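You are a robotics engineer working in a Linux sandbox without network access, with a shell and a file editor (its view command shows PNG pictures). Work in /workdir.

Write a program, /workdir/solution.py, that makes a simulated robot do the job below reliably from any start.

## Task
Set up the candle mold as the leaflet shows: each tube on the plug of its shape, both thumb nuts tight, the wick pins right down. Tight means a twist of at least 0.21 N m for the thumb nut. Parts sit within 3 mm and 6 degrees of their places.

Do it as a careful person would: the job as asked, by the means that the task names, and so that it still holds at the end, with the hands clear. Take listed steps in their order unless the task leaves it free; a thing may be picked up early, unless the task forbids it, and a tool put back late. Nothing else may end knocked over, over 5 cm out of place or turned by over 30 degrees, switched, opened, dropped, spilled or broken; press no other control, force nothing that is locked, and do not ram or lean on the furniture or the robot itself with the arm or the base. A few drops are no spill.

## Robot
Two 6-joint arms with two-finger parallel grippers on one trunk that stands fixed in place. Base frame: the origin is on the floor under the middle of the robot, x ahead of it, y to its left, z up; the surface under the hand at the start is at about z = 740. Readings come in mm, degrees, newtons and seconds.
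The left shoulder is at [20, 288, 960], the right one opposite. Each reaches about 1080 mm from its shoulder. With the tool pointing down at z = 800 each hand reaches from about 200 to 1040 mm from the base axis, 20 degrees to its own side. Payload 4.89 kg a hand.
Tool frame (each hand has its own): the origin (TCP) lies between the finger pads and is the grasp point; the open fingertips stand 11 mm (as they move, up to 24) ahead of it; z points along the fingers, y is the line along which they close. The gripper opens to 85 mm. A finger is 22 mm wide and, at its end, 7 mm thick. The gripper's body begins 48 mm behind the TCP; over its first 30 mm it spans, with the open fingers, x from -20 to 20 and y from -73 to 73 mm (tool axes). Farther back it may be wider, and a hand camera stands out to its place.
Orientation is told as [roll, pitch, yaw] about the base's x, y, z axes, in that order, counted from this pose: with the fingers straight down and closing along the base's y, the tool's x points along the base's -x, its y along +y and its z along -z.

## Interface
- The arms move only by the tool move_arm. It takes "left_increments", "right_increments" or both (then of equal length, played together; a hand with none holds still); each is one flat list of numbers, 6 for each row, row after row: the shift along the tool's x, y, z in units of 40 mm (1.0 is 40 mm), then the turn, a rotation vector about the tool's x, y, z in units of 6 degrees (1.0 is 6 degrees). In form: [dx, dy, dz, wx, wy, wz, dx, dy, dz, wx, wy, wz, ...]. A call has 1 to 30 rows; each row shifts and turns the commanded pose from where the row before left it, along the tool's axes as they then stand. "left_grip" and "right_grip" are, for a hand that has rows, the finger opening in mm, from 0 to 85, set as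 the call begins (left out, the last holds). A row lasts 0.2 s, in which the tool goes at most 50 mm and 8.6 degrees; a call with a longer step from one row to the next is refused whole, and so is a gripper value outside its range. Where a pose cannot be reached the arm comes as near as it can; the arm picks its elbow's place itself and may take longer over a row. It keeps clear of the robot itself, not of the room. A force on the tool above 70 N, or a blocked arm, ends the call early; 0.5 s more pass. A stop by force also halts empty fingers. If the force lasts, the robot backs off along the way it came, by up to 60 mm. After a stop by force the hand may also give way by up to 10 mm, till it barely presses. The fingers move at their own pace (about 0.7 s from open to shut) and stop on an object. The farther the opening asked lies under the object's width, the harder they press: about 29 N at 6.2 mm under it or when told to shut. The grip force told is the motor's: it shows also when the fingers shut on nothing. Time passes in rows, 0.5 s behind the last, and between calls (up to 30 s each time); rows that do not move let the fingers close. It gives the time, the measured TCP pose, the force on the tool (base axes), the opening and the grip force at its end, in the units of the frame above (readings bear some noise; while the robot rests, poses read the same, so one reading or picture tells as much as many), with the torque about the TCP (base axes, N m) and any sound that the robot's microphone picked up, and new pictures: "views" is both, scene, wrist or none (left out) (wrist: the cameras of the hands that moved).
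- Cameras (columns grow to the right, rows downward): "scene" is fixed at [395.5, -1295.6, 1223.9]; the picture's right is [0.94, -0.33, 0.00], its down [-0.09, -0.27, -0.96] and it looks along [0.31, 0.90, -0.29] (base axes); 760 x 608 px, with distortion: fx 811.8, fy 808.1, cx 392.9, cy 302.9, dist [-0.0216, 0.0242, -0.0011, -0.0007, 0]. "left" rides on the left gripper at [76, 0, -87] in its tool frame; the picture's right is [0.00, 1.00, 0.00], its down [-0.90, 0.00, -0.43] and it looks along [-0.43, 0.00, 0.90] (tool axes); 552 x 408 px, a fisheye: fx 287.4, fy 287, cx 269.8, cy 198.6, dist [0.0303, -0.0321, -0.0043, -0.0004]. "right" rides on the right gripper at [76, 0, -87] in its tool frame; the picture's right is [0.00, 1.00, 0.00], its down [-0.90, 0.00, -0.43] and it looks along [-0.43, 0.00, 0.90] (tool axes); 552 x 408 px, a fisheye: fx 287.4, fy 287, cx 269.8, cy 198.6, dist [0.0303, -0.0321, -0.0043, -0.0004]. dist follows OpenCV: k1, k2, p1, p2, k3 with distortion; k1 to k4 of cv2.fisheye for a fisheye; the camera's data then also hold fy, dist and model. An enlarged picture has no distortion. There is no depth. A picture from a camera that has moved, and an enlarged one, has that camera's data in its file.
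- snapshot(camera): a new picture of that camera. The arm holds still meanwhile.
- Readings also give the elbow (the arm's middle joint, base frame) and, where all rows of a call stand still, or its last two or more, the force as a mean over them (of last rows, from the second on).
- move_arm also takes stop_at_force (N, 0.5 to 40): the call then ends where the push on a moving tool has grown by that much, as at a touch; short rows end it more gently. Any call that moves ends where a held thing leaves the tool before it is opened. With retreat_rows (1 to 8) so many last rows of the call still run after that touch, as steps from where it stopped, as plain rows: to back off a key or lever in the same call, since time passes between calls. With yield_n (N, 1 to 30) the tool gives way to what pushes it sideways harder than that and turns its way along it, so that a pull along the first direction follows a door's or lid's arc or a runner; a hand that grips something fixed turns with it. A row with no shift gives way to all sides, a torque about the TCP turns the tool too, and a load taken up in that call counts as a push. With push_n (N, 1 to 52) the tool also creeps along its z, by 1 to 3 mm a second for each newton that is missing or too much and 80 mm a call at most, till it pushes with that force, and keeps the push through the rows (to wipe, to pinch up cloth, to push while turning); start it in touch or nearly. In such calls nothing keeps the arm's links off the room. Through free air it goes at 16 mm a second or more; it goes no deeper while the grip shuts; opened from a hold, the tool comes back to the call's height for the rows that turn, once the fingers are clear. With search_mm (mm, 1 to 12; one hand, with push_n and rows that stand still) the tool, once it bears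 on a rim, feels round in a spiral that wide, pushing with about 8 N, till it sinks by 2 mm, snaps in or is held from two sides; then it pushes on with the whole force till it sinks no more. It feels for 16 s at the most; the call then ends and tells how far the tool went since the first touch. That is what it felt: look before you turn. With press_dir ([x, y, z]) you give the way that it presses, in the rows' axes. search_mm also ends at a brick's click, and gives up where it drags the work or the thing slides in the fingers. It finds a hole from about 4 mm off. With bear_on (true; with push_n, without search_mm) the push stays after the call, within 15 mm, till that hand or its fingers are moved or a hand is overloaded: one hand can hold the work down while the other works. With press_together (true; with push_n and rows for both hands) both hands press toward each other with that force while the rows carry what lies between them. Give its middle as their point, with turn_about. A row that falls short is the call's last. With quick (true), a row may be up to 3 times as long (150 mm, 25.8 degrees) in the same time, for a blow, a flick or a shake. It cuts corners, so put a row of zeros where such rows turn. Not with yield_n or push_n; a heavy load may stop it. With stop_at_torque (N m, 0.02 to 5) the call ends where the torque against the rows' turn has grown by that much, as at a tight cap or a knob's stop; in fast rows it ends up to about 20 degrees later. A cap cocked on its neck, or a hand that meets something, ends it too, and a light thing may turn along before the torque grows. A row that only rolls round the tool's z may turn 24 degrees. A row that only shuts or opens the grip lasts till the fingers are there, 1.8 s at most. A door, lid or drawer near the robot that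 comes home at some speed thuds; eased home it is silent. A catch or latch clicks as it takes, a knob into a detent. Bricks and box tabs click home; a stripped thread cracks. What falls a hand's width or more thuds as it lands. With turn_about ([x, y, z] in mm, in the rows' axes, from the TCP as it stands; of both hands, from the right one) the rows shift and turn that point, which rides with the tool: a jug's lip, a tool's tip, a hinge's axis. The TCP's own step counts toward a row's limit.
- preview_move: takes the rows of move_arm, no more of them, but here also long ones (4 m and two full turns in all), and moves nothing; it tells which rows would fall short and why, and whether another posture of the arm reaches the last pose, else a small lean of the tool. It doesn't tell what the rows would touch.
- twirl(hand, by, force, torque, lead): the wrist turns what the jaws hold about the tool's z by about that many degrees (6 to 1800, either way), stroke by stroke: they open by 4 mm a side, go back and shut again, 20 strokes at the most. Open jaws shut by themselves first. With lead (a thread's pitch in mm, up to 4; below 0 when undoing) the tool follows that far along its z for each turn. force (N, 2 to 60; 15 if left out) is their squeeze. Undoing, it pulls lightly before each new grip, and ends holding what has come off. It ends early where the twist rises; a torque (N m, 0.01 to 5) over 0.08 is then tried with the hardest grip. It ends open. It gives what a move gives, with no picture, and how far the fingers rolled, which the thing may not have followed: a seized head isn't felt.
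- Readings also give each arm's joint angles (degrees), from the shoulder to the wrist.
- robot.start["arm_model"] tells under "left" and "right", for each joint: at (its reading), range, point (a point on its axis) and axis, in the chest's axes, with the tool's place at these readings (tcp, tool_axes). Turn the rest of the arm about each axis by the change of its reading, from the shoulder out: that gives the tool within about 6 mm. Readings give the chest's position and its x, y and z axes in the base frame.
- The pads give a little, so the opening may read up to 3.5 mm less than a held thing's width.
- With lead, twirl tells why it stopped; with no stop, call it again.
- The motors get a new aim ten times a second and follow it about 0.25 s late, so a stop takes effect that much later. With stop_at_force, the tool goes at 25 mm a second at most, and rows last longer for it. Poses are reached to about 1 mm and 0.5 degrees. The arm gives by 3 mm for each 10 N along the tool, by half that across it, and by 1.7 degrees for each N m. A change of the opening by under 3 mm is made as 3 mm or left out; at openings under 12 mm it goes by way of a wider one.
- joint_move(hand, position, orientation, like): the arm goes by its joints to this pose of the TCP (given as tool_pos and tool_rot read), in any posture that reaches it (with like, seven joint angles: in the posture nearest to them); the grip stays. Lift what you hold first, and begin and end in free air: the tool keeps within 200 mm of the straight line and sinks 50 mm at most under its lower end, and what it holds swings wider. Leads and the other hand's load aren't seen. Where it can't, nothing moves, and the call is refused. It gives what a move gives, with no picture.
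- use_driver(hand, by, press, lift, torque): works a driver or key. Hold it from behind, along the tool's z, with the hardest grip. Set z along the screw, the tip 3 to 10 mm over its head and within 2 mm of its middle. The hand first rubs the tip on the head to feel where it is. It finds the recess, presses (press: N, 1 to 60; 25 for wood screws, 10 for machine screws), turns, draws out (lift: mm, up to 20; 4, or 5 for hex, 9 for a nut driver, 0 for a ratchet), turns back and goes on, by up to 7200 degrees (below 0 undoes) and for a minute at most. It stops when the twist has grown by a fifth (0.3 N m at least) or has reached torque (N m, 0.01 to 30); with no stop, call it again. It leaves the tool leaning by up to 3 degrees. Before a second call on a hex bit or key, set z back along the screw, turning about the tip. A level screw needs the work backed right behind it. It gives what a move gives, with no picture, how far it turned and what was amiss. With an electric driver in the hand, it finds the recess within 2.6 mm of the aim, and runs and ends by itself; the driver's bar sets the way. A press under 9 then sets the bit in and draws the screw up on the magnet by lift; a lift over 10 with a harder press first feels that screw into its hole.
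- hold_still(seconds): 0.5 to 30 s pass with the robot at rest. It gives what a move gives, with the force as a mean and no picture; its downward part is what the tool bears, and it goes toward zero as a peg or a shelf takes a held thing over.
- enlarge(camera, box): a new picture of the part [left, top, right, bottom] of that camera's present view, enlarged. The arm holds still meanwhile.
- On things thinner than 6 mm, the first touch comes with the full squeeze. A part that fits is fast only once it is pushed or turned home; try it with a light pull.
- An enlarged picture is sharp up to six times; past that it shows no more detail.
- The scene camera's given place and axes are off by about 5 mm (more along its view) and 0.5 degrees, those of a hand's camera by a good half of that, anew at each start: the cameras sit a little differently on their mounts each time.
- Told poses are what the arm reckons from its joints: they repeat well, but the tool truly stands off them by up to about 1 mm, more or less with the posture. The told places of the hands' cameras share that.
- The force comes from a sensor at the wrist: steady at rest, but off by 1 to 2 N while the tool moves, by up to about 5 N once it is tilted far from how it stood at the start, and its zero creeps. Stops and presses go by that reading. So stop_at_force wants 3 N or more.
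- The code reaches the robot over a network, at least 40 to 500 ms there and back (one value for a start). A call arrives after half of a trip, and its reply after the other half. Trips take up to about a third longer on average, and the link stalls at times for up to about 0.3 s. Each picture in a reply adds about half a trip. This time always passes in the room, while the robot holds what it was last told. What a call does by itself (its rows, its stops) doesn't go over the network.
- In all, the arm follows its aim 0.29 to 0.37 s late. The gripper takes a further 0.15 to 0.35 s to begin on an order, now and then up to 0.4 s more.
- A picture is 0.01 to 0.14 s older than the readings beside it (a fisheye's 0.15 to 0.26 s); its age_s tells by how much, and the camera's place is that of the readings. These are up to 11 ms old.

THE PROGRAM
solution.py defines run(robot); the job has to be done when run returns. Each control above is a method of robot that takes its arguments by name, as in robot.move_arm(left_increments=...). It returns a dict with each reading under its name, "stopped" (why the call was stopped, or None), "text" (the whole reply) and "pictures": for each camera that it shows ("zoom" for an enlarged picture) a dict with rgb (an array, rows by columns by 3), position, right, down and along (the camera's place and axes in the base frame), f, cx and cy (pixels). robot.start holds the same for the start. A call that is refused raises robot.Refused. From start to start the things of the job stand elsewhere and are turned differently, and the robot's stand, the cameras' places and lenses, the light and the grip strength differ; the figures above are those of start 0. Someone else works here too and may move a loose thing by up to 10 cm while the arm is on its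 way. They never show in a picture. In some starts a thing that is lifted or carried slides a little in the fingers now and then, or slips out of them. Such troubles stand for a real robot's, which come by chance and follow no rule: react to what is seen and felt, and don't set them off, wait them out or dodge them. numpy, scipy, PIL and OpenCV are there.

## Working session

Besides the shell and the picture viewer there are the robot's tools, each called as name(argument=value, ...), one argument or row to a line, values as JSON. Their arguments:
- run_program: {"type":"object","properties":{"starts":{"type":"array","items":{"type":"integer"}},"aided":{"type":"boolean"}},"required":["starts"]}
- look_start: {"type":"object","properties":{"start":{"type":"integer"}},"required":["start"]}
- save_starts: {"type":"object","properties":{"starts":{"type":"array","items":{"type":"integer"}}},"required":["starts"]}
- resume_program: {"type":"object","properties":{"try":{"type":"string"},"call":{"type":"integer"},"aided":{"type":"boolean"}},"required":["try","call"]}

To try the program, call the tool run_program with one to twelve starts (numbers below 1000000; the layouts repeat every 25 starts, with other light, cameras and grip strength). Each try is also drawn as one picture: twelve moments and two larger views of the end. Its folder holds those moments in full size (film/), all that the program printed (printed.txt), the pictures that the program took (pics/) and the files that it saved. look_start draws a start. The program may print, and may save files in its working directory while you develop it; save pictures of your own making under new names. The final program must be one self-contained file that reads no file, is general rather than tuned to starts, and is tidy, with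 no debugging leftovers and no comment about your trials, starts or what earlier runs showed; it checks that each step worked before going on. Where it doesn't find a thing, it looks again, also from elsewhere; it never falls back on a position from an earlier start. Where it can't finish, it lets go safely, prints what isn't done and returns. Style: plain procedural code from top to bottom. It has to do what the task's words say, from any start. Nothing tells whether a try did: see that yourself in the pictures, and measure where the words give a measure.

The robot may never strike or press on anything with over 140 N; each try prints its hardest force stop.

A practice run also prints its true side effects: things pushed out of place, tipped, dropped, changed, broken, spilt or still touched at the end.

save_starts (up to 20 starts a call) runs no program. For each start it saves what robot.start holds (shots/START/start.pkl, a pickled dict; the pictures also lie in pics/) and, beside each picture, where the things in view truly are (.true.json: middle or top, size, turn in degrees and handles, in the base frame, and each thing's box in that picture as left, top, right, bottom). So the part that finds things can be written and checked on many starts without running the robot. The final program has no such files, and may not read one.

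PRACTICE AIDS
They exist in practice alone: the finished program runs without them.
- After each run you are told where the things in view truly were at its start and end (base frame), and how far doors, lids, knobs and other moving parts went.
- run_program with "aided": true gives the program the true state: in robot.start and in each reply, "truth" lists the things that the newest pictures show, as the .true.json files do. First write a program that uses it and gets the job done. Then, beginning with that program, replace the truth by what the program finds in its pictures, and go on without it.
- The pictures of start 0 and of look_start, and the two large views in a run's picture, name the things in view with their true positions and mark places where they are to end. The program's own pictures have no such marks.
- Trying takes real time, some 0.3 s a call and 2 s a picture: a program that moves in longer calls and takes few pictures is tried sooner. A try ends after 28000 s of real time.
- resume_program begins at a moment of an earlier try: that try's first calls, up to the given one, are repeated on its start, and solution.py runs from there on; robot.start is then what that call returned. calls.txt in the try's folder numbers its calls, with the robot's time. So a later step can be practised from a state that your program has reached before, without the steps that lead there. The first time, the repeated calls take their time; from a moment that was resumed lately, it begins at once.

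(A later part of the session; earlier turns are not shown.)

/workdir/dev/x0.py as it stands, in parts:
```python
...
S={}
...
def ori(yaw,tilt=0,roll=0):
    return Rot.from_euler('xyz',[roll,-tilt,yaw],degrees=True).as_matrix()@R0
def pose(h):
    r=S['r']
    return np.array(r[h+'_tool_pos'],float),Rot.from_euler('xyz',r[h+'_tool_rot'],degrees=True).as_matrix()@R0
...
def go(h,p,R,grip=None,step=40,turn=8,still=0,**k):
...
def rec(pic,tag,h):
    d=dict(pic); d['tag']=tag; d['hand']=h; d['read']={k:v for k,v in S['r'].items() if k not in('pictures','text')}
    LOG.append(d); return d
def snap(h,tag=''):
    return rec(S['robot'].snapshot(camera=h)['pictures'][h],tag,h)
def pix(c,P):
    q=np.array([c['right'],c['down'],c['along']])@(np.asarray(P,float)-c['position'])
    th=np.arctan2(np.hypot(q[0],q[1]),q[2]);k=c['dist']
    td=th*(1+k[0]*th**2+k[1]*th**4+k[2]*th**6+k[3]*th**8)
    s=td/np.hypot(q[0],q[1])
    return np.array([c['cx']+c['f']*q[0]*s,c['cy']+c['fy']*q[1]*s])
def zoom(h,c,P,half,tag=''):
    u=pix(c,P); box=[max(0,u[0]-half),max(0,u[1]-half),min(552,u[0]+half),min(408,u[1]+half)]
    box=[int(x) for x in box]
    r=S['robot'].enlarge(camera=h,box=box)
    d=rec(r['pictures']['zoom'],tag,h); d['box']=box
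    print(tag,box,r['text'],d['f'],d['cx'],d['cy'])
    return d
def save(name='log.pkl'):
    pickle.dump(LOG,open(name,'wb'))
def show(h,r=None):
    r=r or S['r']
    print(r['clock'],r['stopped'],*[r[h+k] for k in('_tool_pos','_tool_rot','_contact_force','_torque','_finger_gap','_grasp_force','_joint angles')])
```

run_program(
  starts=[0],
)

```text
start 0: the program ran to its end; ended at 29 s after 36 calls; force stops 0; side effects: none; picture: runs/004_start0/film.png
truly, at the start (base frame, mm): mold base middle [763.0, -26.0, 805.0], turned -79.0 degrees; mold seal middle [802.0, -381.0, 762.0], turned -4.0 degrees; round mold tube middle [939.0, 239.0, 777.0], turned -18.0 degrees; hexagonal mold tube middle [778.0, 198.0, 777.0], turned -79.0 degrees; square mold tube middle [944.0, 67.0, 777.0], turned 3.0 degrees; clamp bar middle [826.0, -479.0, 760.0], turned 174.0 degrees; wick pin middle [903.0, -157.0, 802.0], turned -67.0 degrees; wick pin middle [921.0, -206.0, 802.0], turned -67.0 degrees; wick pin middle [942.0, -250.0, 802.0], turned -67.0 degrees; thumb nut middle [705.0, -246.0, 748.0], turned -55.0 degrees; thumb nut middle [802.0, -221.0, 748.0], turned -92.0 degrees; parts rest middle [800.0, -413.0, 747.0], turned -4.0 degrees
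truly, at the end (base frame, mm): mold base middle [763.0, -26.0, 805.0], turned -79.0 degrees; mold seal middle [802.0, -381.0, 762.0], turned -4.0 degrees; round mold tube middle [939.0, 239.0, 777.0], turned -18.0 degrees; hexagonal mold tube middle [778.0, 198.0, 777.0], turned -79.0 degrees; square mold tube middle [944.0, 67.0, 777.0], turned 3.0 degrees; clamp bar middle [826.0, -479.0, 760.0], turned 174.0 degrees; wick pin middle [903.0, -157.0, 802.0], turned -67.0 degrees; wick pin middle [921.0, -206.0, 802.0], turned -67.0 degrees; wick pin middle [942.0, -250.0, 802.0], turned -67.0 degrees; thumb nut middle [705.0, -246.0, 748.0], turned -55.0 degrees; thumb nut middle [802.0, -221.0, 748.0], turned -92.0 degrees; mold leaflet middle [1104.0, 113.0, 873.0], turned -89.0 degrees; pin block middle [923.0, -205.0, 758.0], turned -67.0 degrees
1476.2 159.4 830.8
seal70 [238, 123, 330, 215] 5.80 times; it has an f, cx and cy of its own 1666.6 189.5 454.8
seal125 [233, 170, 325, 262] 5.85 times; it has an f, cx and cy of its own 1682.7 220.0 170.3
sealall [99, 0, 399, 249] 1.35 times; it has an f, cx and cy of its own 386.8 325.3 426.5
10.6 None [870.5, -479.8, 930.5] [0.0, 0.0, 0.0] [0.0, -0.2, 0.3] [0.02, 0.01, -0.01] 85.3 0.1 [-13.7, 48.1, 0.0, 52.5, 100.6, 90.0, -13.7]
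bar-125 [240, 0, 332, 12] 4.98 times; it has an f, cx and cy of its own 1431.0 176.6 1415.2
bar-70 [233, 0, 325, 71] 4.99 times; it has an f, cx and cy of its own 1434.4 219.4 1214.0
bar0 [225, 59, 317, 151] 5.28 times; it has an f, cx and cy of its own 1518.6 268.9 805.7
bar70 [217, 134, 309, 226] 5.85 times; it has an f, cx and cy of its own 1682.7 317.1 388.9
bar125 [213, 184, 305, 276] 5.81 times; it has an f, cx and cy of its own 1668.9 341.8 85.5
15.4 None [780.7, -230.3, 899.1] [0.0, 0.0, 0.0] [-0.1, -0.3, 0.3] [0.05, -0.03, 0.01] 85.3 0.0 [4.4, 39.4, 0.0, 72.6, 112.1, 90.0, 4.4]
nut1 [204, 24, 296, 116] 4.69 times; it has an f, cx and cy of its own 1348.4 384.6 950.6
nut2 [235, 139, 327, 231] 5.85 times; it has an f, cx and cy of its own 1682.7 207.7 358.4
17.6 None [829.6, -206.1, 930.5] [0.1, -19.9, -0.1] [-0.1, 0.0, 0.8] [-0.01, -0.02, 0.01] 85.3 0.0 [6.5, 37.8, 0.0, 78.1, 135.7, 92.1, 6.2]
pins [170, 126, 370, 326] 2.48 times; it has an f, cx and cy of its own 713.0 275.1 195.3
pinhead [224, 199, 316, 291] 5.75 times; it has an f, cx and cy of its own 1653.0 274.3 -2.5
pinhole [224, 137, 316, 229] 5.86 times; it has an f, cx and cy of its own 1685.1 274.6 370.3
20.2 None [779.4, -99.2, 949.2] [-0.3, -0.1, 0.0] [0.3, 0.0, -0.5] [0.0, 0.04, -0.01] 85.3 0.1 [14.3, 43.4, 0.0, 57.9, 101.4, 90.3, 14.3]
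stud [149, 158, 241, 250] 5.50 times; it has an f, cx and cy of its own 1579.9 710.4 243.5
studfoot [142, 73, 302, 233] 3.05 times; it has an f, cx and cy of its own 877.2 446.4 439.0
24.5 None [450.5, -450.5, 1097.9] [0.2, -0.2, 0.0] [-0.2, 0.0, 0.0] [-0.02, -0.03, 0.01] 85.3 0.1 [-24.7, -16.9, 0.0, 110.9, 94.0, 89.7, -24.7]
27.9 None [849.9, 150.6, 980.2] [0.2, 0.1, -0.1] [0.5, -0.1, 0.1] [0.01, 0.06, 0.01] 85.3 0.0 [9.6, 51.4, 0.0, 39.0, 90.3, 90.2, 9.5]
hex [272, 25, 372, 125] 4.17 times; it has an f, cx and cy of its own 1199.4 16.7 865.7
round [300, 185, 400, 285] 4.86 times; it has an f, cx and cy of its own 1398.1 -147.6 79.2
square [140, 189, 240, 289] 4.85 times; it has an f, cx and cy of its own 1394.9 696.9 57.8
```

```bash
cd /workdir; ls runs/004_start0; head -20 runs/004_start0/printed.txt; cat > dev/sheet.py <<'E'
import pickle,sys,cv2,numpy as np
def sheet(ims,labels,out,cols=4,sz=480):
    T=[]
    for im,l in zip(ims,labels):
        s=sz/max(im.shape[:2]); im=cv2.resize(im,None,fx=s,fy=s,interpolation=cv2.INTER_AREA if s<1 else cv2.INTER_CUBIC)
        t=np.zeros((sz,sz,3),np.uint8); t[:im.shape[0],:im.shape[1]]=im[:sz,:sz]
        cv2.putText(t,str(l),(5,18),0,0.55,(0,0,0),3);cv2.putText(t,str(l),(5,18),0,0.55,(0,255,255),1); T.append(t)
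    while len(T)%cols: T.append(np.zeros((sz,sz,3),np.uint8))
    cv2.imwrite(out,np.vstack([np.hstack(T[i:i+cols]) for i in range(0,len(T),cols)]))
if __name__=='__main__':
    L=pickle.load(open(sys.argv[1],'rb'))
    idx=eval(sys.argv[2]) if len(sys.argv)>2 else range(len(L))
    cols=int(sys.argv[3]) if len(sys.argv)>3 else 4
    sz=int(sys.argv[4]) if len(sys.argv)>4 else 480
    sheet([L[i]['rgb'][:,:,::-1] for i in idx],[f"{i} {L[i]['tag']}" for i in idx],'v/s.jpg',cols,sz)
E
python3 dev/sheet.py runs/004_start0/log.pkl "[0,2,3,4,5,6,7,9,10,12,14,15]"; cp v/s.jpg v/s1.jpg;  python3 dev/sheet.py runs/004_start0/log.pkl "range(16,27)"
```

```text
calls.txt
film
film.png
log.pkl
pics
printed.txt
solution.py
2.6 None [449.7, 449.6, 1100.4] [-0.1, 0.0, -0.1] [1.0, 0.5, 0.3] [-0.04, 0.13, 0.0] 85.3 0.0 [-24.4, -17.0, 0.0, 110.5, 93.5, 89.9, -24.6]
5.2 None [849.1, -400.0, 949.8] [0.0, 0.1, 0.0] [-0.1, -0.4, 0.4] [0.05, -0.04, 0.02] 85.3 0.0 [-8.3, 43.7, 0.0, 57.3, 100.9, 90.0, -8.3]
seal-125 [255, 0, 347, 18] 4.92 times; it has an f, cx and cy of its own 1414.4 86.6 1385.9
seal-70 [251, 0, 343, 72] 4.94 times; it has an f, cx and cy of its own 1421.0 110.2 1210.0
seal0 [244, 53, 336, 145] 5.14 times; it has an f, cx and cy of its own 1476.2 159.4 830.8
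seal70 [238, 123, 330, 215] 5.80 times; it has an f, cx and cy of its own 1666.6 189.5 454.8
seal125 [233, 170, 325, 262] 5.85 times; it has an f, cx and cy of its own 1682.7 220.0 170.3
sealall [99, 0, 399, 249] 1.35 times; it has an f, cx and cy of its own 386.8 325.3 426.5
10.6 None [870.5, -479.8, 930.5] [0.0, 0.0, 0.0] [0.0, -0.2, 0.3] [0.02, 0.01, -0.01] 85.3 0.1 [-13.7, 48.1, 0.0, 52.5, 100.6, 90.0, -13.7]
bar-125 [240, 0, 332, 12] 4.98 times; it has an f, cx and cy of its own 1431.0 176.6 1415.2
bar-70 [233, 0, 325, 71] 4.99 times; it has an f, cx and cy of its own 1434.4 219.4 1214.0
bar0 [225, 59, 317, 151] 5.28 times; it has an f, cx and cy of its own 1518.6 268.9 805.7
bar70 [217, 134, 309, 226] 5.85 times; it has an f, cx and cy of its own 1682.7 317.1 388.9
bar125 [213, 184, 305, 276] 5.81 times; it has an f, cx and cy of its own 1668.9 341.8 85.5
15.4 None [780.7, -230.3, 899.1] [0.0, 0.0, 0.0] [-0.1, -0.3, 0.3] [0.05, -0.03, 0.01] 85.3 0.0 [4.4, 39.4, 0.0, 72.6, 112.1, 90.0, 4.4]
nut1 [204, 24, 296, 116] 4.69 times; it has an f, cx and cy of its own 1348.4 384.6 950.6
nut2 [235, 139, 327, 231] 5.85 times; it has an f, cx and cy of its own 1682.7 207.7 358.4
17.6 None [829.6, -206.1, 930.5] [0.1, -19.9, -0.1] [-0.1, 0.0, 0.8] [-0.01, -0.02, 0.01] 85.3 0.0 [6.5, 37.8, 0.0, 78.1, 135.7, 92.1, 6.2]
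pins [170, 126, 370, 326] 2.48 times; it has an f, cx and cy of its own 713.0 275.1 195.3
pinhead [224, 199, 316, 291] 5.75 times; it has an f, cx and cy of its own 1653.0 274.3 -2.5
```

View /workdir/v/s1.jpg

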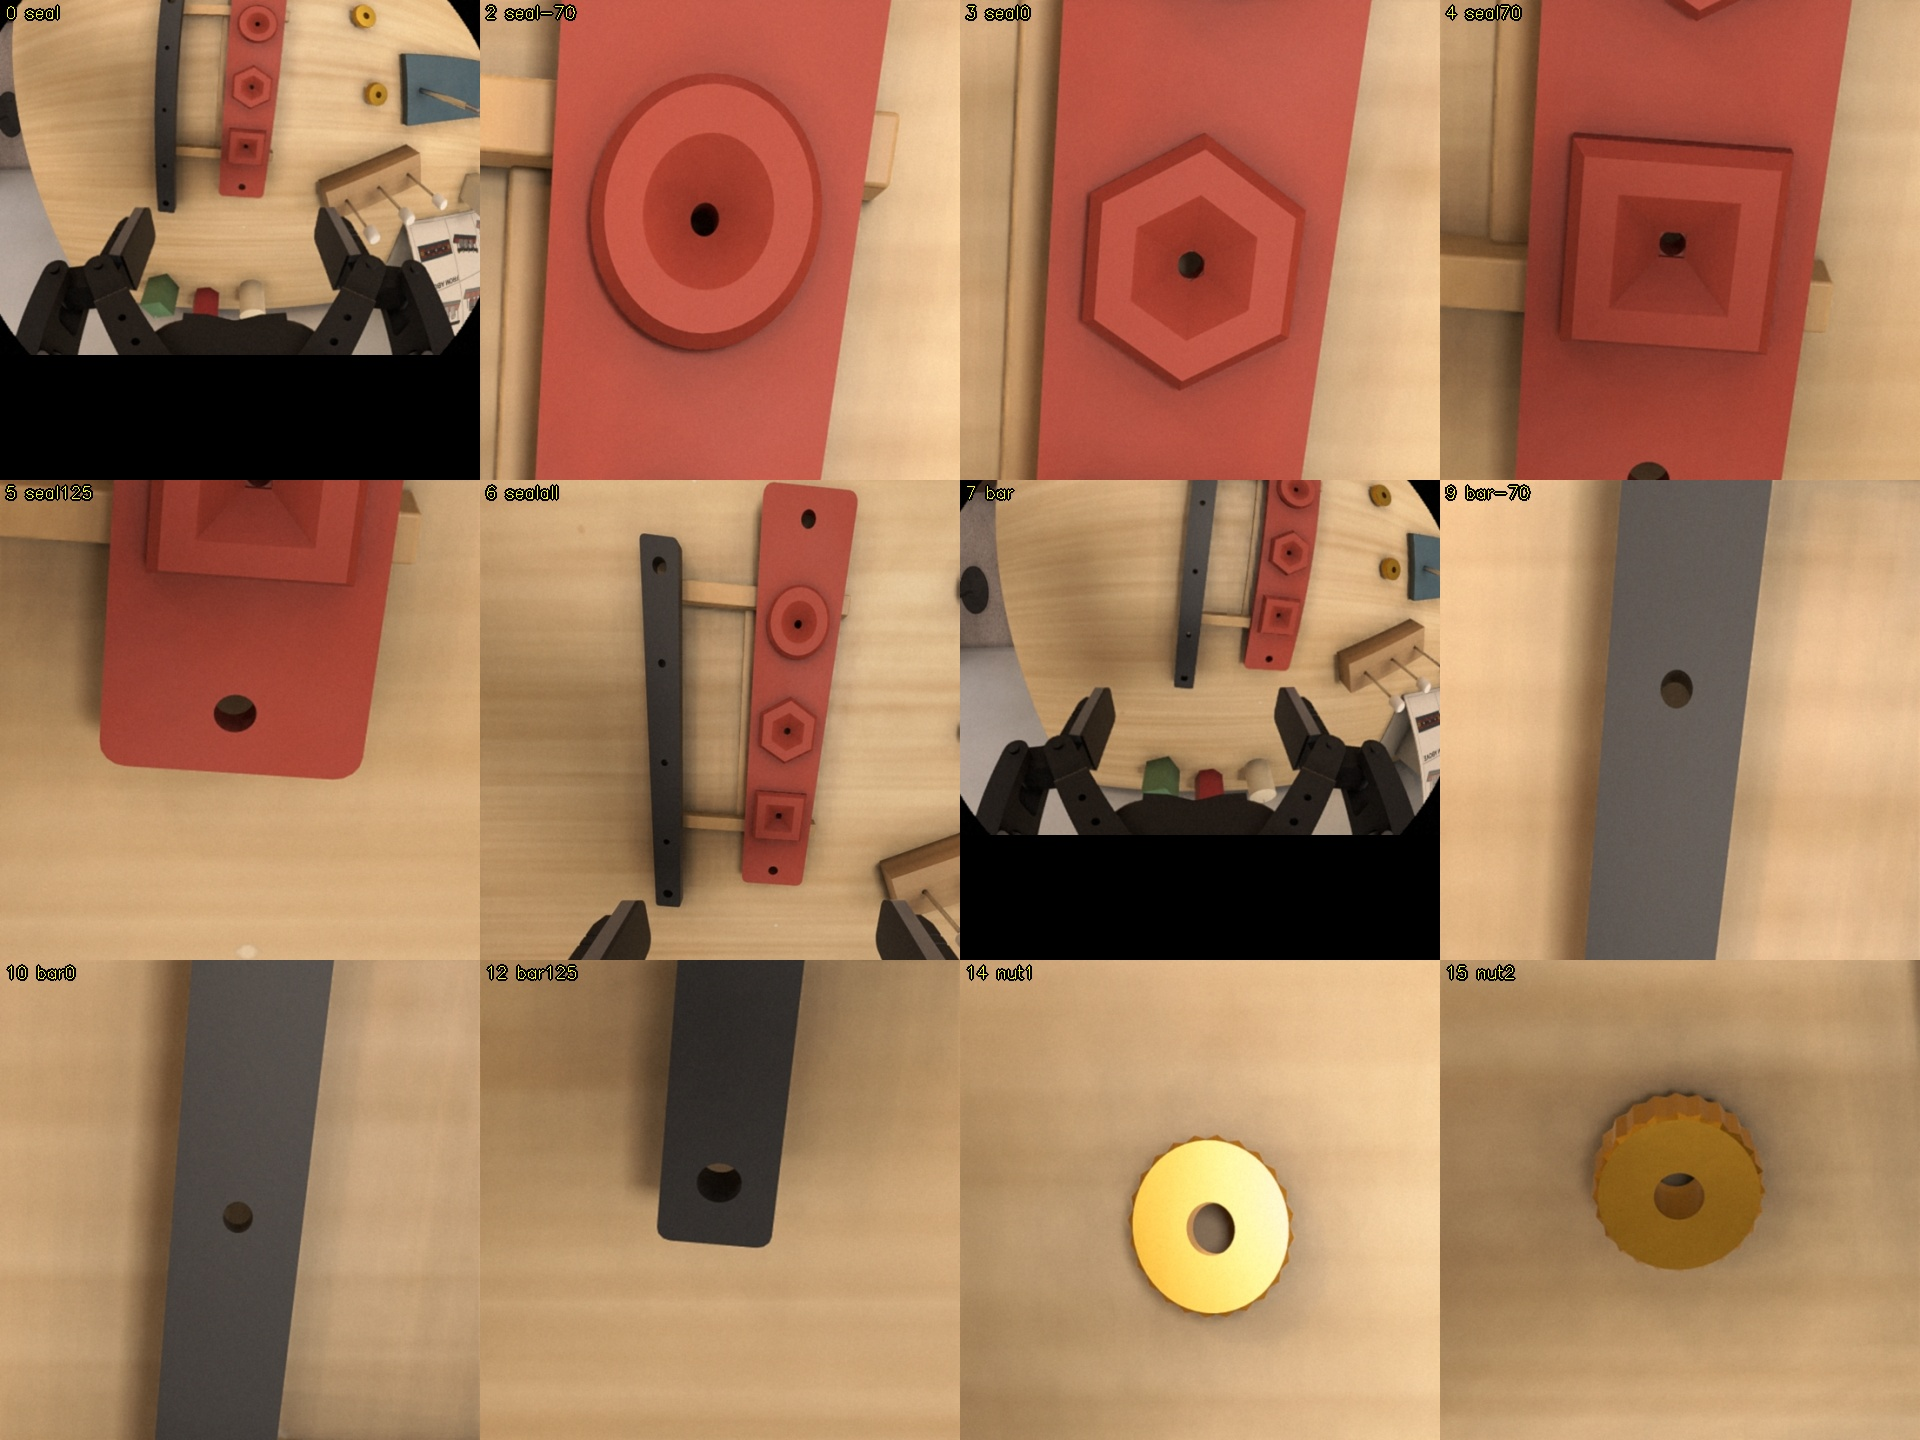

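View /workdir/v/s.jpg

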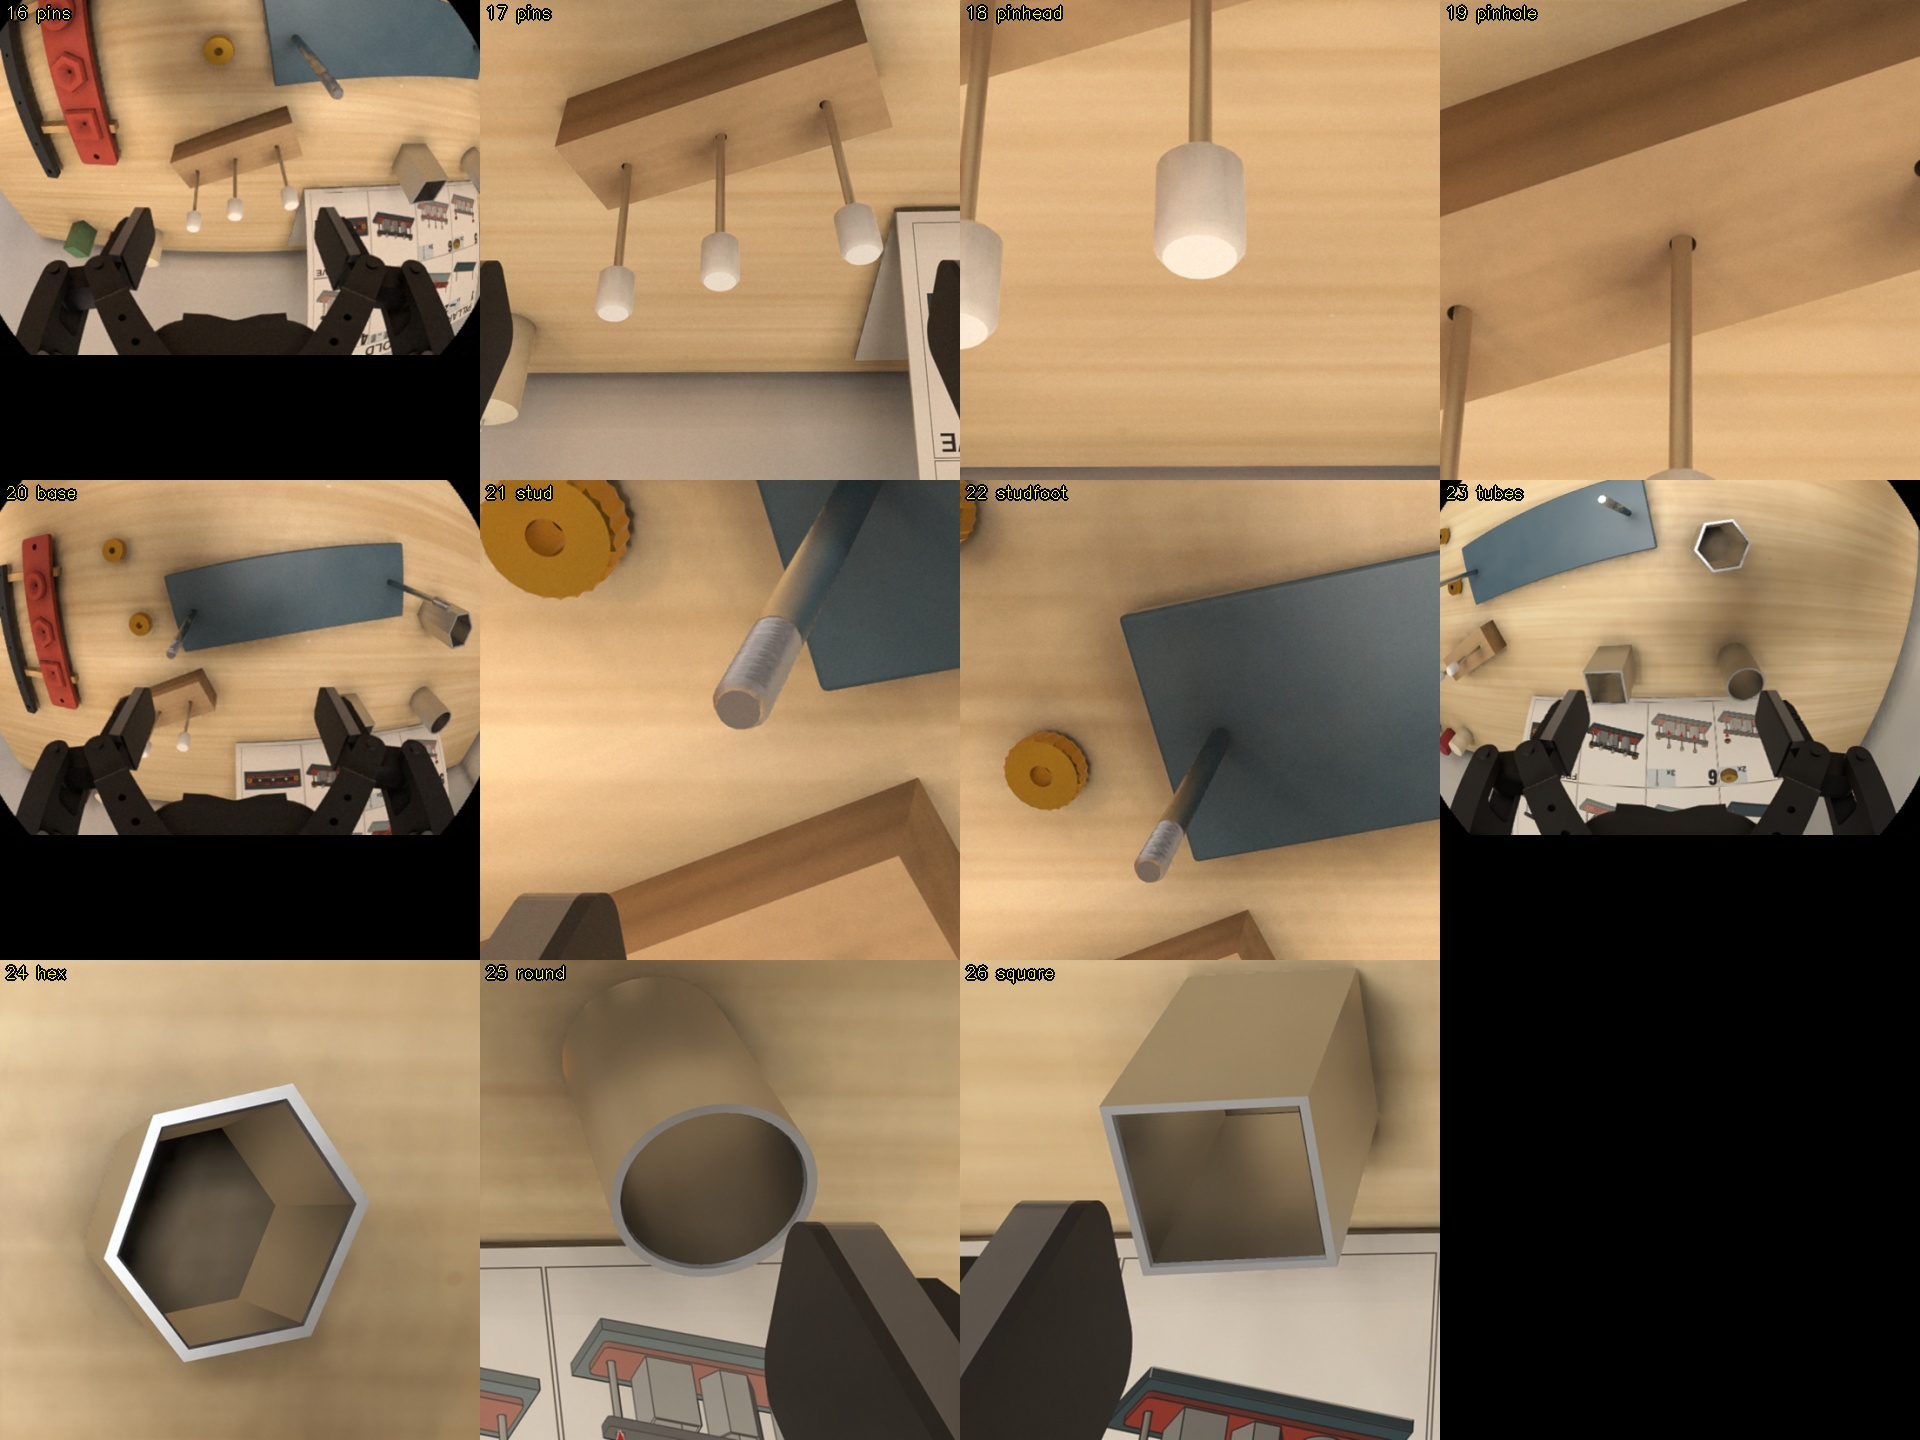

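```bash
cd /workdir; cat > dev/rect.py <<'E'
import pickle,cv2,numpy as np,sys
sys.path.insert(0,'dev')
from sheet import sheet
def proj(c,P):
    q=(P-c['position'])@np.array([c['right'],c['down'],c['along']]).T
    if c.get('model')=='fisheye':
        r=np.hypot(q[...,0],q[...,1]);th=np.arctan2(r,q[...,2]);k=c['dist']
        s=th*(1+k[0]*th**2+k[1]*th**4+k[2]*th**6+k[3]*th**8)/r
        return np.stack([c['cx']+c['f']*q[...,0]*s,c['cy']+c['fy']*q[...,1]*s],-1)
    return np.stack([c['cx']+c['f']*q[...,0]/q[...,2],c['cy']+c['f']*q[...,1]/q[...,2]],-1)
def rect(c,ctr,yaw,half=32,ppm=10,U=None,V=None):
    g=(np.arange(2*half*ppm)-half*ppm)/ppm
    a=np.radians(yaw)
    if U is None: U=np.array([np.cos(a),np.sin(a),0]);V=np.array([np.sin(a),-np.cos(a),0])
    P=np.array(ctr,float)+g[None,:,None]*U+g[:,None,None]*V
    uv=proj(c,P).astype(np.float32)
    im=cv2.remap(c['rgb'][:,:,::-1].copy(),uv[...,0],uv[...,1],cv2.INTER_CUBIC)
    for k in range(-half//5*5,half+1,5):
        i=int((k+half)*ppm)
        if 0<=i<len(g):
            for j in range(-half//5*5,half+1,5):
                jj=int((j+half)*ppm)
                if 0<=jj<len(g): cv2.circle(im,(i,jj),1,(255,255,0),-1)
    return im
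if __name__=='__main__':
    L=pickle.load(open('runs/004_start0/log.pkl','rb'))
    for i in (0,2,3,4): print(L[i]['position'],L[i]['right'],L[i]['along'])
    ims=[rect(L[2],[802-68,-381+4.7,770],-4),rect(L[3],[802,-381,770],-4),rect(L[4],[802+68,-381-4.7,770],-4),rect(L[5],[802+120,-381-8.4,762],-4),rect(L[12],[826+120,-479-12.6,766],-6),rect(L[14],[705,-246,756],0)]
    sheet(ims,range(9),'v/s.jpg',3,640)
    ims=[rect(L[24],[778,198,815],-79),rect(L[25],[939,239,815],0),rect(L[26],[944,67,815],3),rect(L[21],[786,-147,871],-79),rect(L[10],[826,-479,766],-6),rect(L[18],[921,-206,845],0,U=np.array([0,1.,0]),V=np.array([0,0,-1.]))]
    sheet(ims,range(9),'v/s1.jpg',3,640)
E
python3 dev/rect.py
```

```text
[ 773.7 -400.6 1036. ] [ 4.e-04  1.e+00 -6.e-04] [ 4.316e-01 -8.000e-04 -9.021e-01]
[ 773.7 -400.6 1036. ] [ 4.e-04  1.e+00 -6.e-04] [ 4.316e-01 -8.000e-04 -9.021e-01]
[ 773.7 -400.6 1036. ] [ 4.e-04  1.e+00 -6.e-04] [ 4.315e-01 -7.000e-04 -9.021e-01]
[ 773.7 -400.6 1036. ] [ 4.e-04  1.e+00 -6.e-04] [ 4.315e-01 -8.000e-04 -9.021e-01]
```

View /workdir/v/s.jpg

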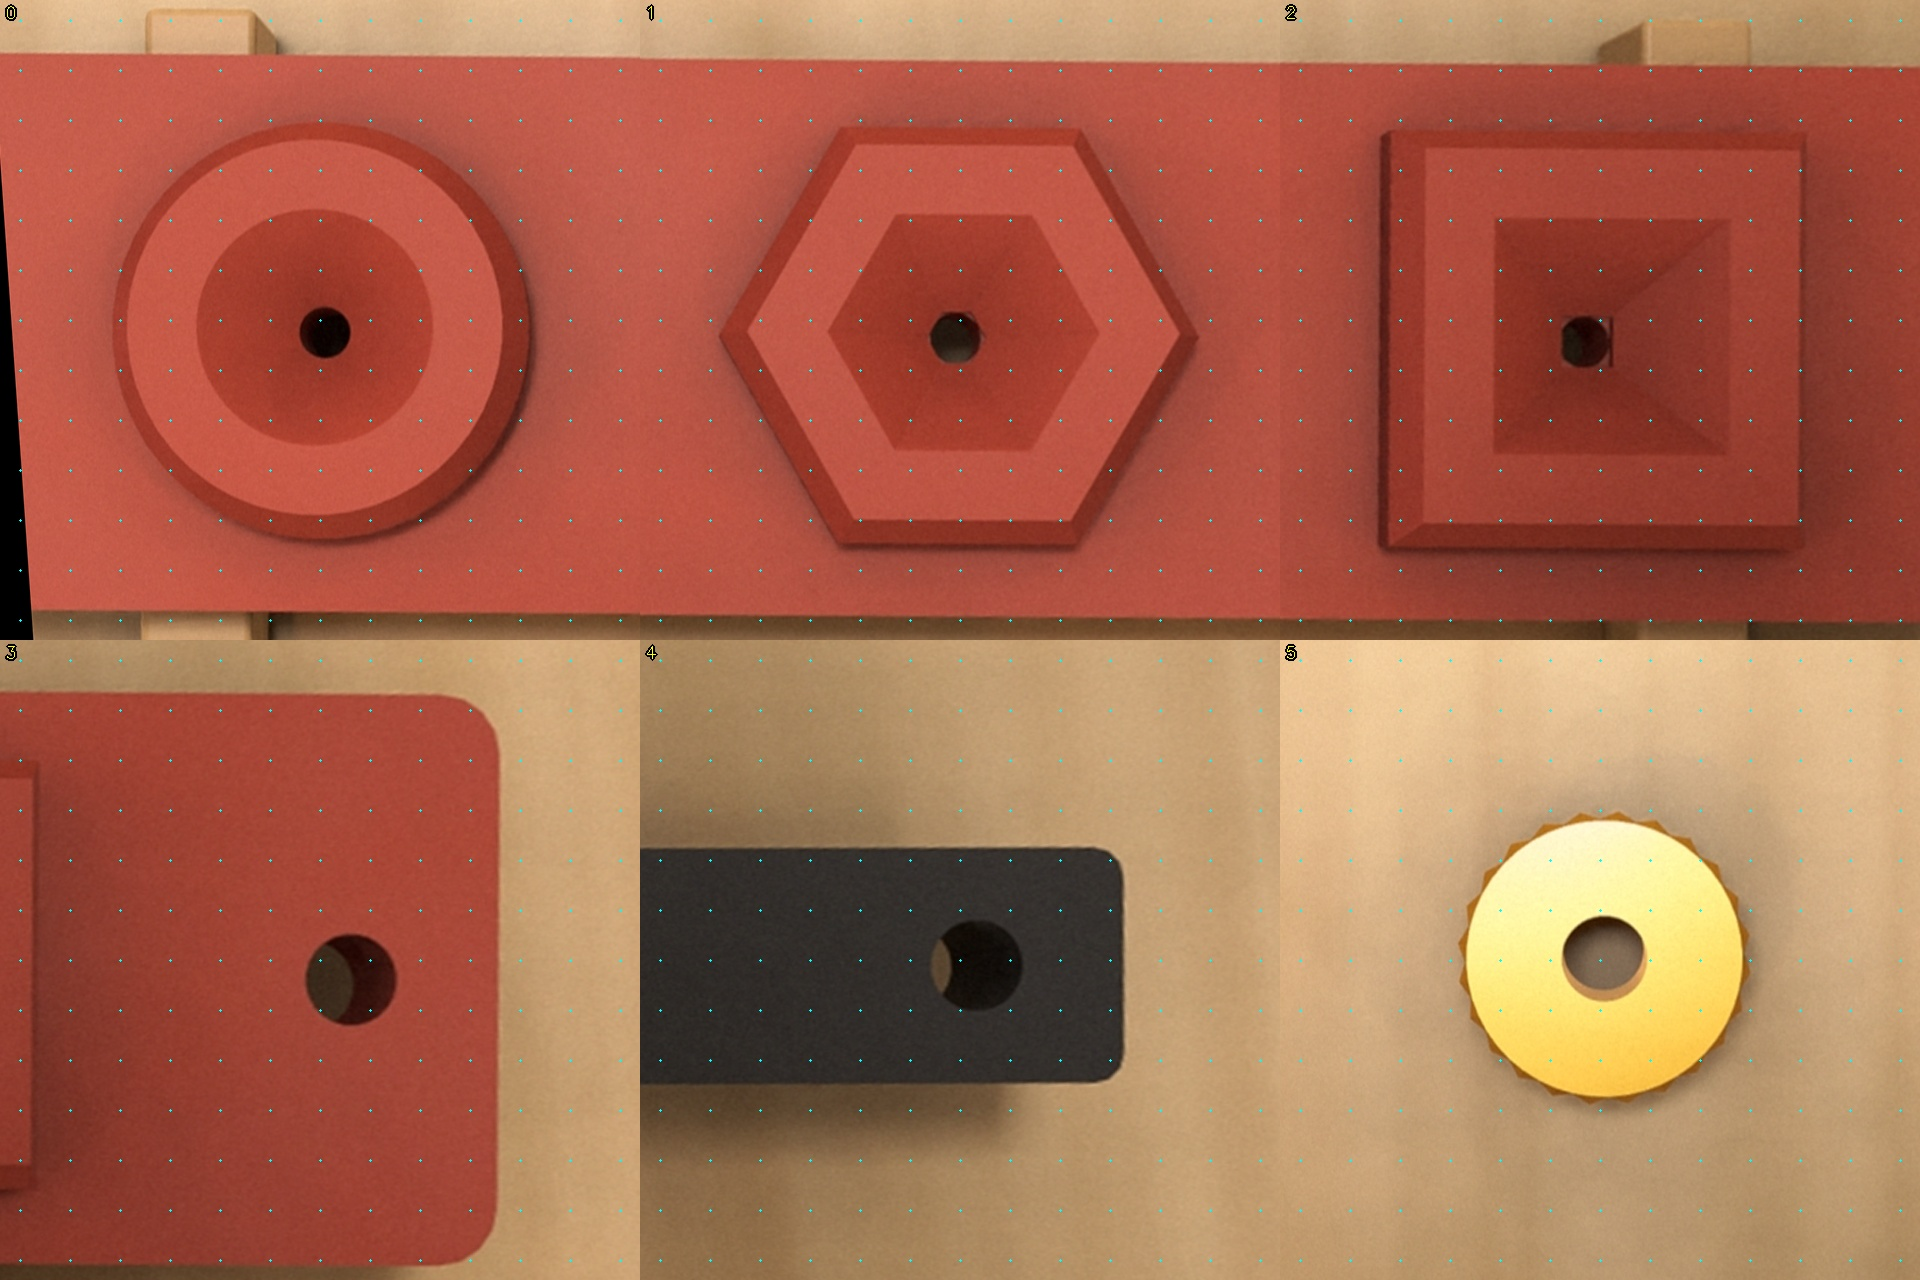

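View /workdir/v/s1.jpg

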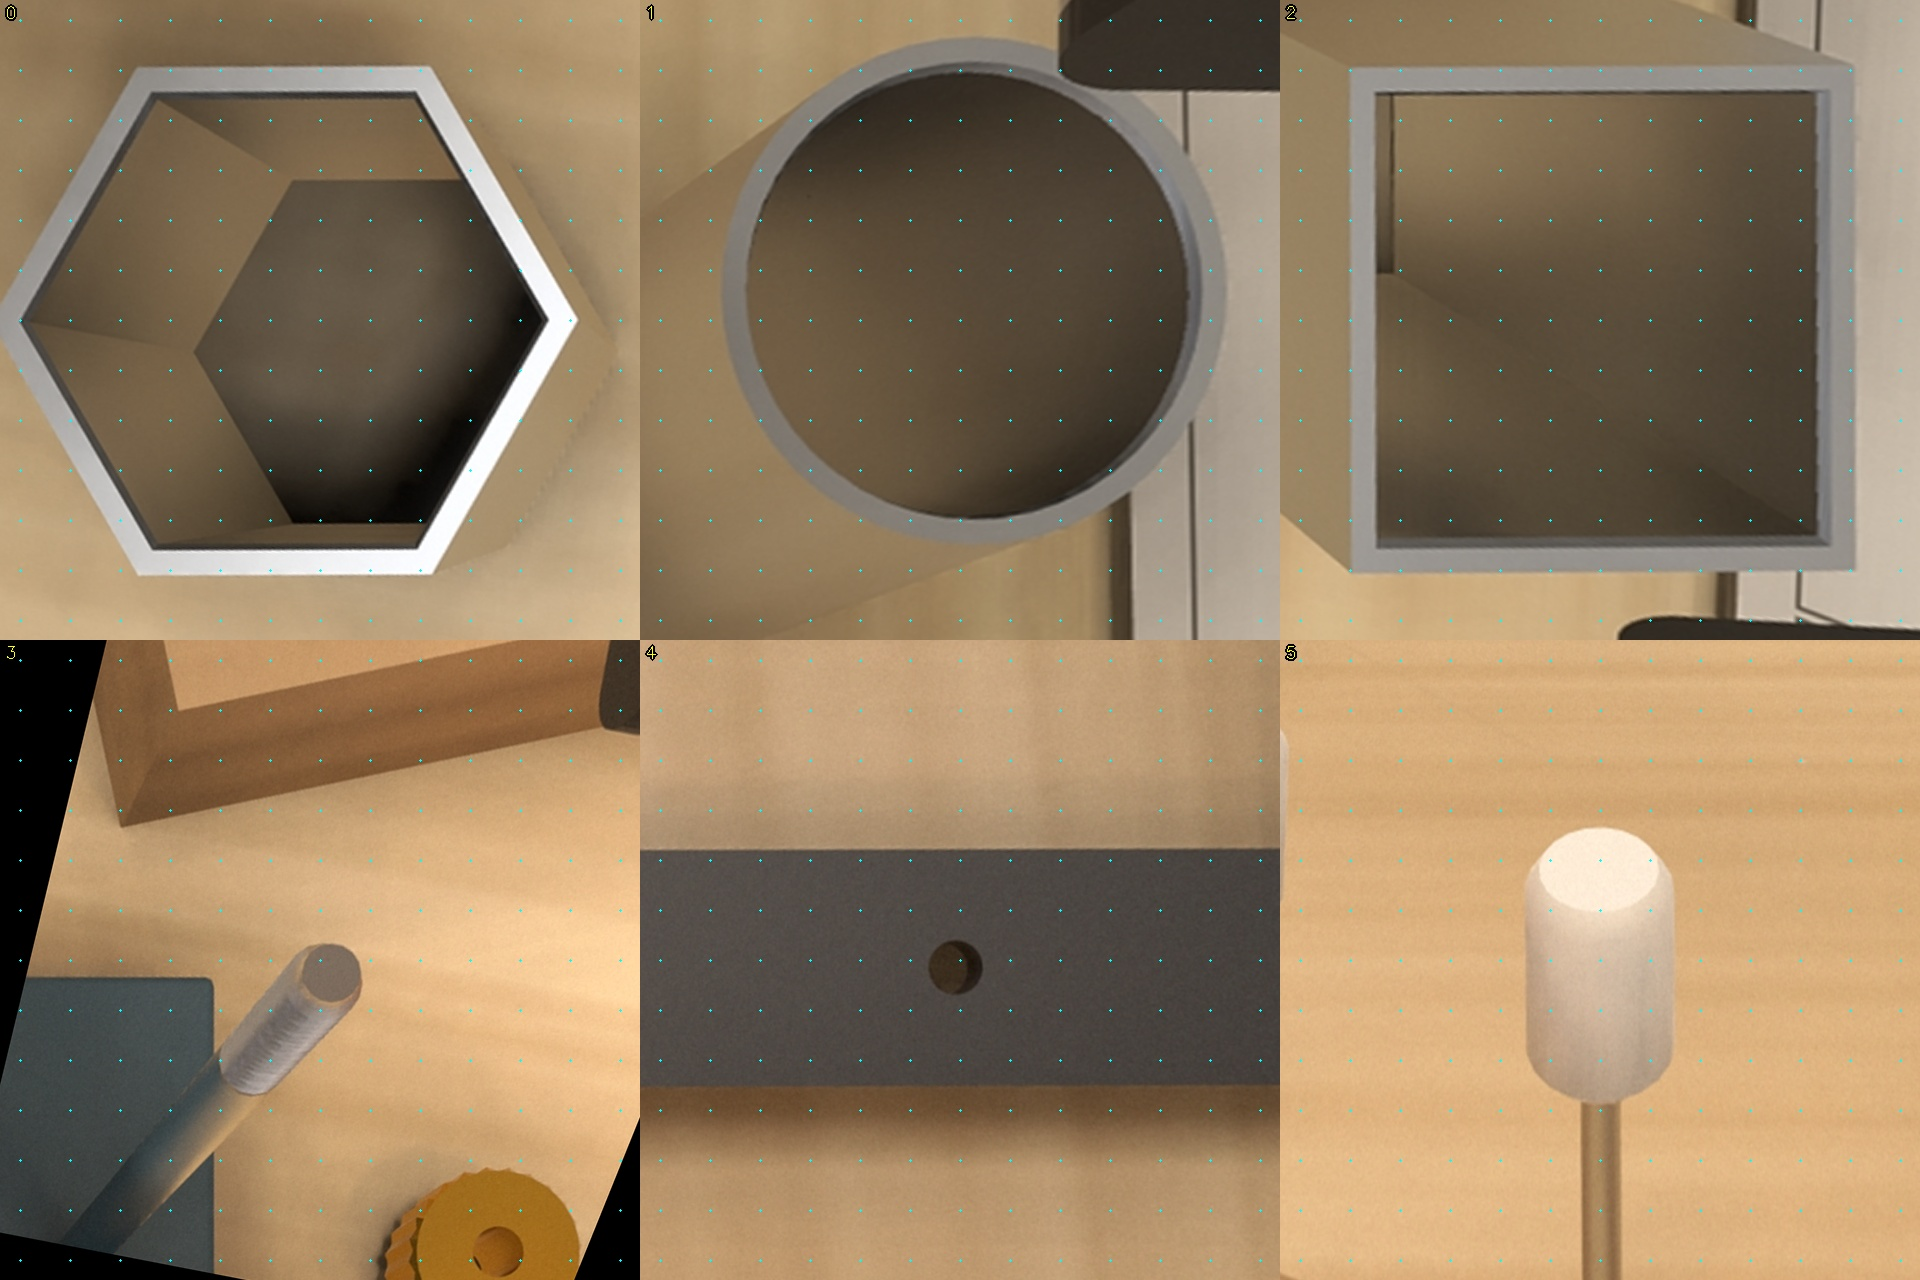

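```bash
cd /workdir; python3 - <<'E'
import pickle,numpy as np
for s in range(0,25,3):
    d=pickle.load(open(f'shots/{s}/start.pkl','rb'))
    print(s,d['chest position'],d['arm_model']['left']['point'][0],[(c,d['pictures'][c]['f'],d['pictures'][c]['cx'],d['pictures'][c]['cy'],d['pictures'][c]['rgb'].shape,d['pictures'][c].get('model'),d['pictures'][c].get('dist')) for c in('right',)], np.round(np.array(d['pictures']['right']['position'])-d['right_tool_pos'],1),np.round(np.array(d['pictures']['left']['position'])-d['left_tool_pos'],1),d['right_tool_rot'],d['pictures']['right']['along'])
E
cat dev/x0.py > solution.py; cat >> solution.py <<'E'
def camat(h,C,yaw,tilt=0):
    R=ori(yaw,tilt); p=np.array(C,float)-R@[76,0,-87]
    p0,Ra=pose(h)
    y0=S['r'][h+'_tool_rot'][2]
    if abs(yaw-y0)>150: go(h,(p+p0)/2,ori((yaw+y0)/2,tilt))
    go(h,p,R,still=3);show(h)
def run(robot):
    S['robot']=robot;S['r']=robot.start
    t=time.time()
    h='right'
    go('left',[400,480,1080],ori(0));show('left')
    # gripper shape
    sc=robot.start['pictures']['scene']
    go(h,[600,-450,900],ori(81),still=3)
    for g in (85,58,50,29,15,0):
        go(h,*pose(h),grip=g,still=8);show(h)
        q=np.array([sc['right'],sc['down'],sc['along']])@(np.array([600,-450,940])-sc['position'])
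        u=[sc['cx']+sc['f']*q[0]/q[2],sc['cy']+sc['f']*q[1]/q[2]]
        rec(robot.enlarge(camera='scene',box=[int(u[0]-95),int(u[1]-76),int(u[0]+95),int(u[1]+76)])['pictures']['zoom'],'grip%d'%g,h)
        snap(h,'gripown%d'%g)
    go(h,[600,-450,900],ori(-9),grip=50,still=8)
    rec(robot.enlarge(camera='scene',box=[int(u[0]-150),int(u[1]-170),int(u[0]+150),int(u[1]+70)])['pictures']['zoom'],'gripside',h)
    go(h,[650,-450,980],ori(0),grip=85)
    ctr=np.array([802,-381,762.])
    for yaw,tilt,off,z in [(0,0,60,1000),(60,0,60,1000),(120,0,60,1000),(165,0,60,1000),(-60,0,60,1000),(-120,0,60,1000),(0,25,180,980),(0,-15,0,1100),(90,25,180,980),(-90,25,180,980)]:
        a=np.radians(yaw)
        camat(h,[ctr[0]-off*np.cos(a),ctr[1]-off*np.sin(a),z],yaw,tilt)
        c=snap(h,'sealF')
        for x in(-85,85):
            u=pix(c,ctr+[x,-0.07*x,0])
            if 10<u[1]<380: zoom(h,c,ctr+[x,-0.07*x,0],85,'sealZ')
    ctr=np.array([763,-26,755.]);ax=np.array([np.cos(np.radians(-79)),np.sin(np.radians(-79)),0])
    for h,views in (('right',[(0,0,80,1050),(60,0,80,1050),(120,0,80,1050),(-60,0,80,1050),(0,25,220,1020)]),('left',[(0,0,80,1050),(-60,0,80,1050),(-120,0,80,1050),(60,0,80,1050),(0,25,220,1020)])):
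        for yaw,tilt,off,z in views:
            a=np.radians(yaw)
            camat(h,[ctr[0]-off*np.cos(a),ctr[1]-off*np.sin(a),z],yaw,tilt)
            c=snap(h,'baseF')
            for x in(-110,110):
                u=pix(c,ctr+x*ax+[0,0,40])
                if 10<u[1]<380: zoom(h,c,ctr+x*ax+[0,0,40],85,'baseZ')
        if h=='right': go(h,[400,-480,1080],ori(0))
    for x in (880,900,910,920,930,950):
        p,R=pose('left')
        print(x,robot.preview_move(left_increments=[float(v) for v in list(R.T@(np.array([60+x,420,860])-p)/40)+list(np.degrees(Rot.from_matrix(R.T@ori(0)).as_rotvec())/6)])['text'])
    save();print('time',time.time()-t)
E
```

```text
0 [-0.0, -0.1, 960.1] [60.0, 420.0, 0.0] [('right', 287.4, 269.8, 198.6, (408, 552, 3), 'fisheye', array([ 0.0303, -0.0321, -0.0043, -0.0004]))] [-76.1  -0.4  86.2] [-76.1   1.7  88. ] [0.0, 0.0, 0.0] [ 4.314e-01 -5.000e-04 -9.022e-01]
3 [0.0, -0.1, 959.9] [60.0, 420.0, 0.0] [('right', 287.4, 269.8, 198.6, (408, 552, 3), 'fisheye', array([ 0.0303, -0.0321, -0.0043, -0.0004]))] [-76.1   0.6  86. ] [-78.2   0.4  88.6] [-0.1, -0.1, 0.0] [ 0.4322 -0.0024 -0.9018]
6 [0.1, -0.1, 960.0] [60.0, 420.0, 0.0] [('right', 287.4, 269.8, 198.6, (408, 552, 3), 'fisheye', array([ 0.0303, -0.0321, -0.0043, -0.0004]))] [-75.9  -0.1  86.3] [-76.9   1.4  87.7] [0.0, 0.0, 0.0] [ 0.4313 -0.0031 -0.9021]
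9 [-0.1, 0.0, 960.1] [60.0, 420.0, 0.0] [('right', 287.4, 269.8, 198.6, (408, 552, 3), 'fisheye', array([ 0.0303, -0.0321, -0.0043, -0.0004]))] [-76.5   0.7  86. ] [-77.2  -1.1  87.8] [-0.1, 0.0, 0.0] [ 4.316e-01 -7.000e-04 -9.020e-01]
12 [-0.1, -0.1, 960.1] [60.0, 420.0, 0.0] [('right', 287.4, 269.8, 198.6, (408, 552, 3), 'fisheye', array([ 0.0303, -0.0321, -0.0043, -0.0004]))] [-76.7  -0.1  86.5] [-74.6  -0.8  88.2] [0.0, 0.0, 0.0] [ 4.295e-01  2.000e-04 -9.030e-01]
15 [0.1, -0.1, 960.0] [60.0, 420.0, 0.0] [('right', 287.4, 269.8, 198.6, (408, 552, 3), 'fisheye', array([ 0.0303, -0.0321, -0.0043, -0.0004]))] [-77.   -0.3  86. ] [-74.8  -1.1  88.3] [0.0, 0.0, -0.1] [ 4.299e-01 -6.000e-04 -9.029e-01]
18 [-0.0, -0.2, 959.9] [60.0, 420.0, 0.0] [('right', 287.4, 269.8, 198.6, (408, 552, 3), 'fisheye', array([ 0.0303, -0.0321, -0.0043, -0.0004]))] [-75.8  -0.5  86.6] [-75.1   1.4  87.9] [0.0, 0.0, 0.0] [ 0.4291 -0.0025 -0.9032]
21 [0.1, 0.1, 960.0] [60.0, 420.0, 0.0] [('right', 287.4, 269.8, 198.6, (408, 552, 3), 'fisheye', array([ 0.0303, -0.0321, -0.0043, -0.0004]))] [-75.9   0.2  86.2] [-77.5   1.3  87.9] [0.0, -0.1, 0.0] [ 0.4316 -0.001  -0.902 ]
24 [-0.1, 0.0, 959.9] [60.0, 420.0, 0.0] [('right', 287.4, 269.8, 198.6, (408, 552, 3), 'fisheye', array([ 0.0303, -0.0321, -0.0043, -0.0004]))] [-75.8   0.4  86.3] [-77.8   0.4  87.9] [0.1, 0.1, -0.1] [ 0.4285  0.0021 -0.9035]
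```

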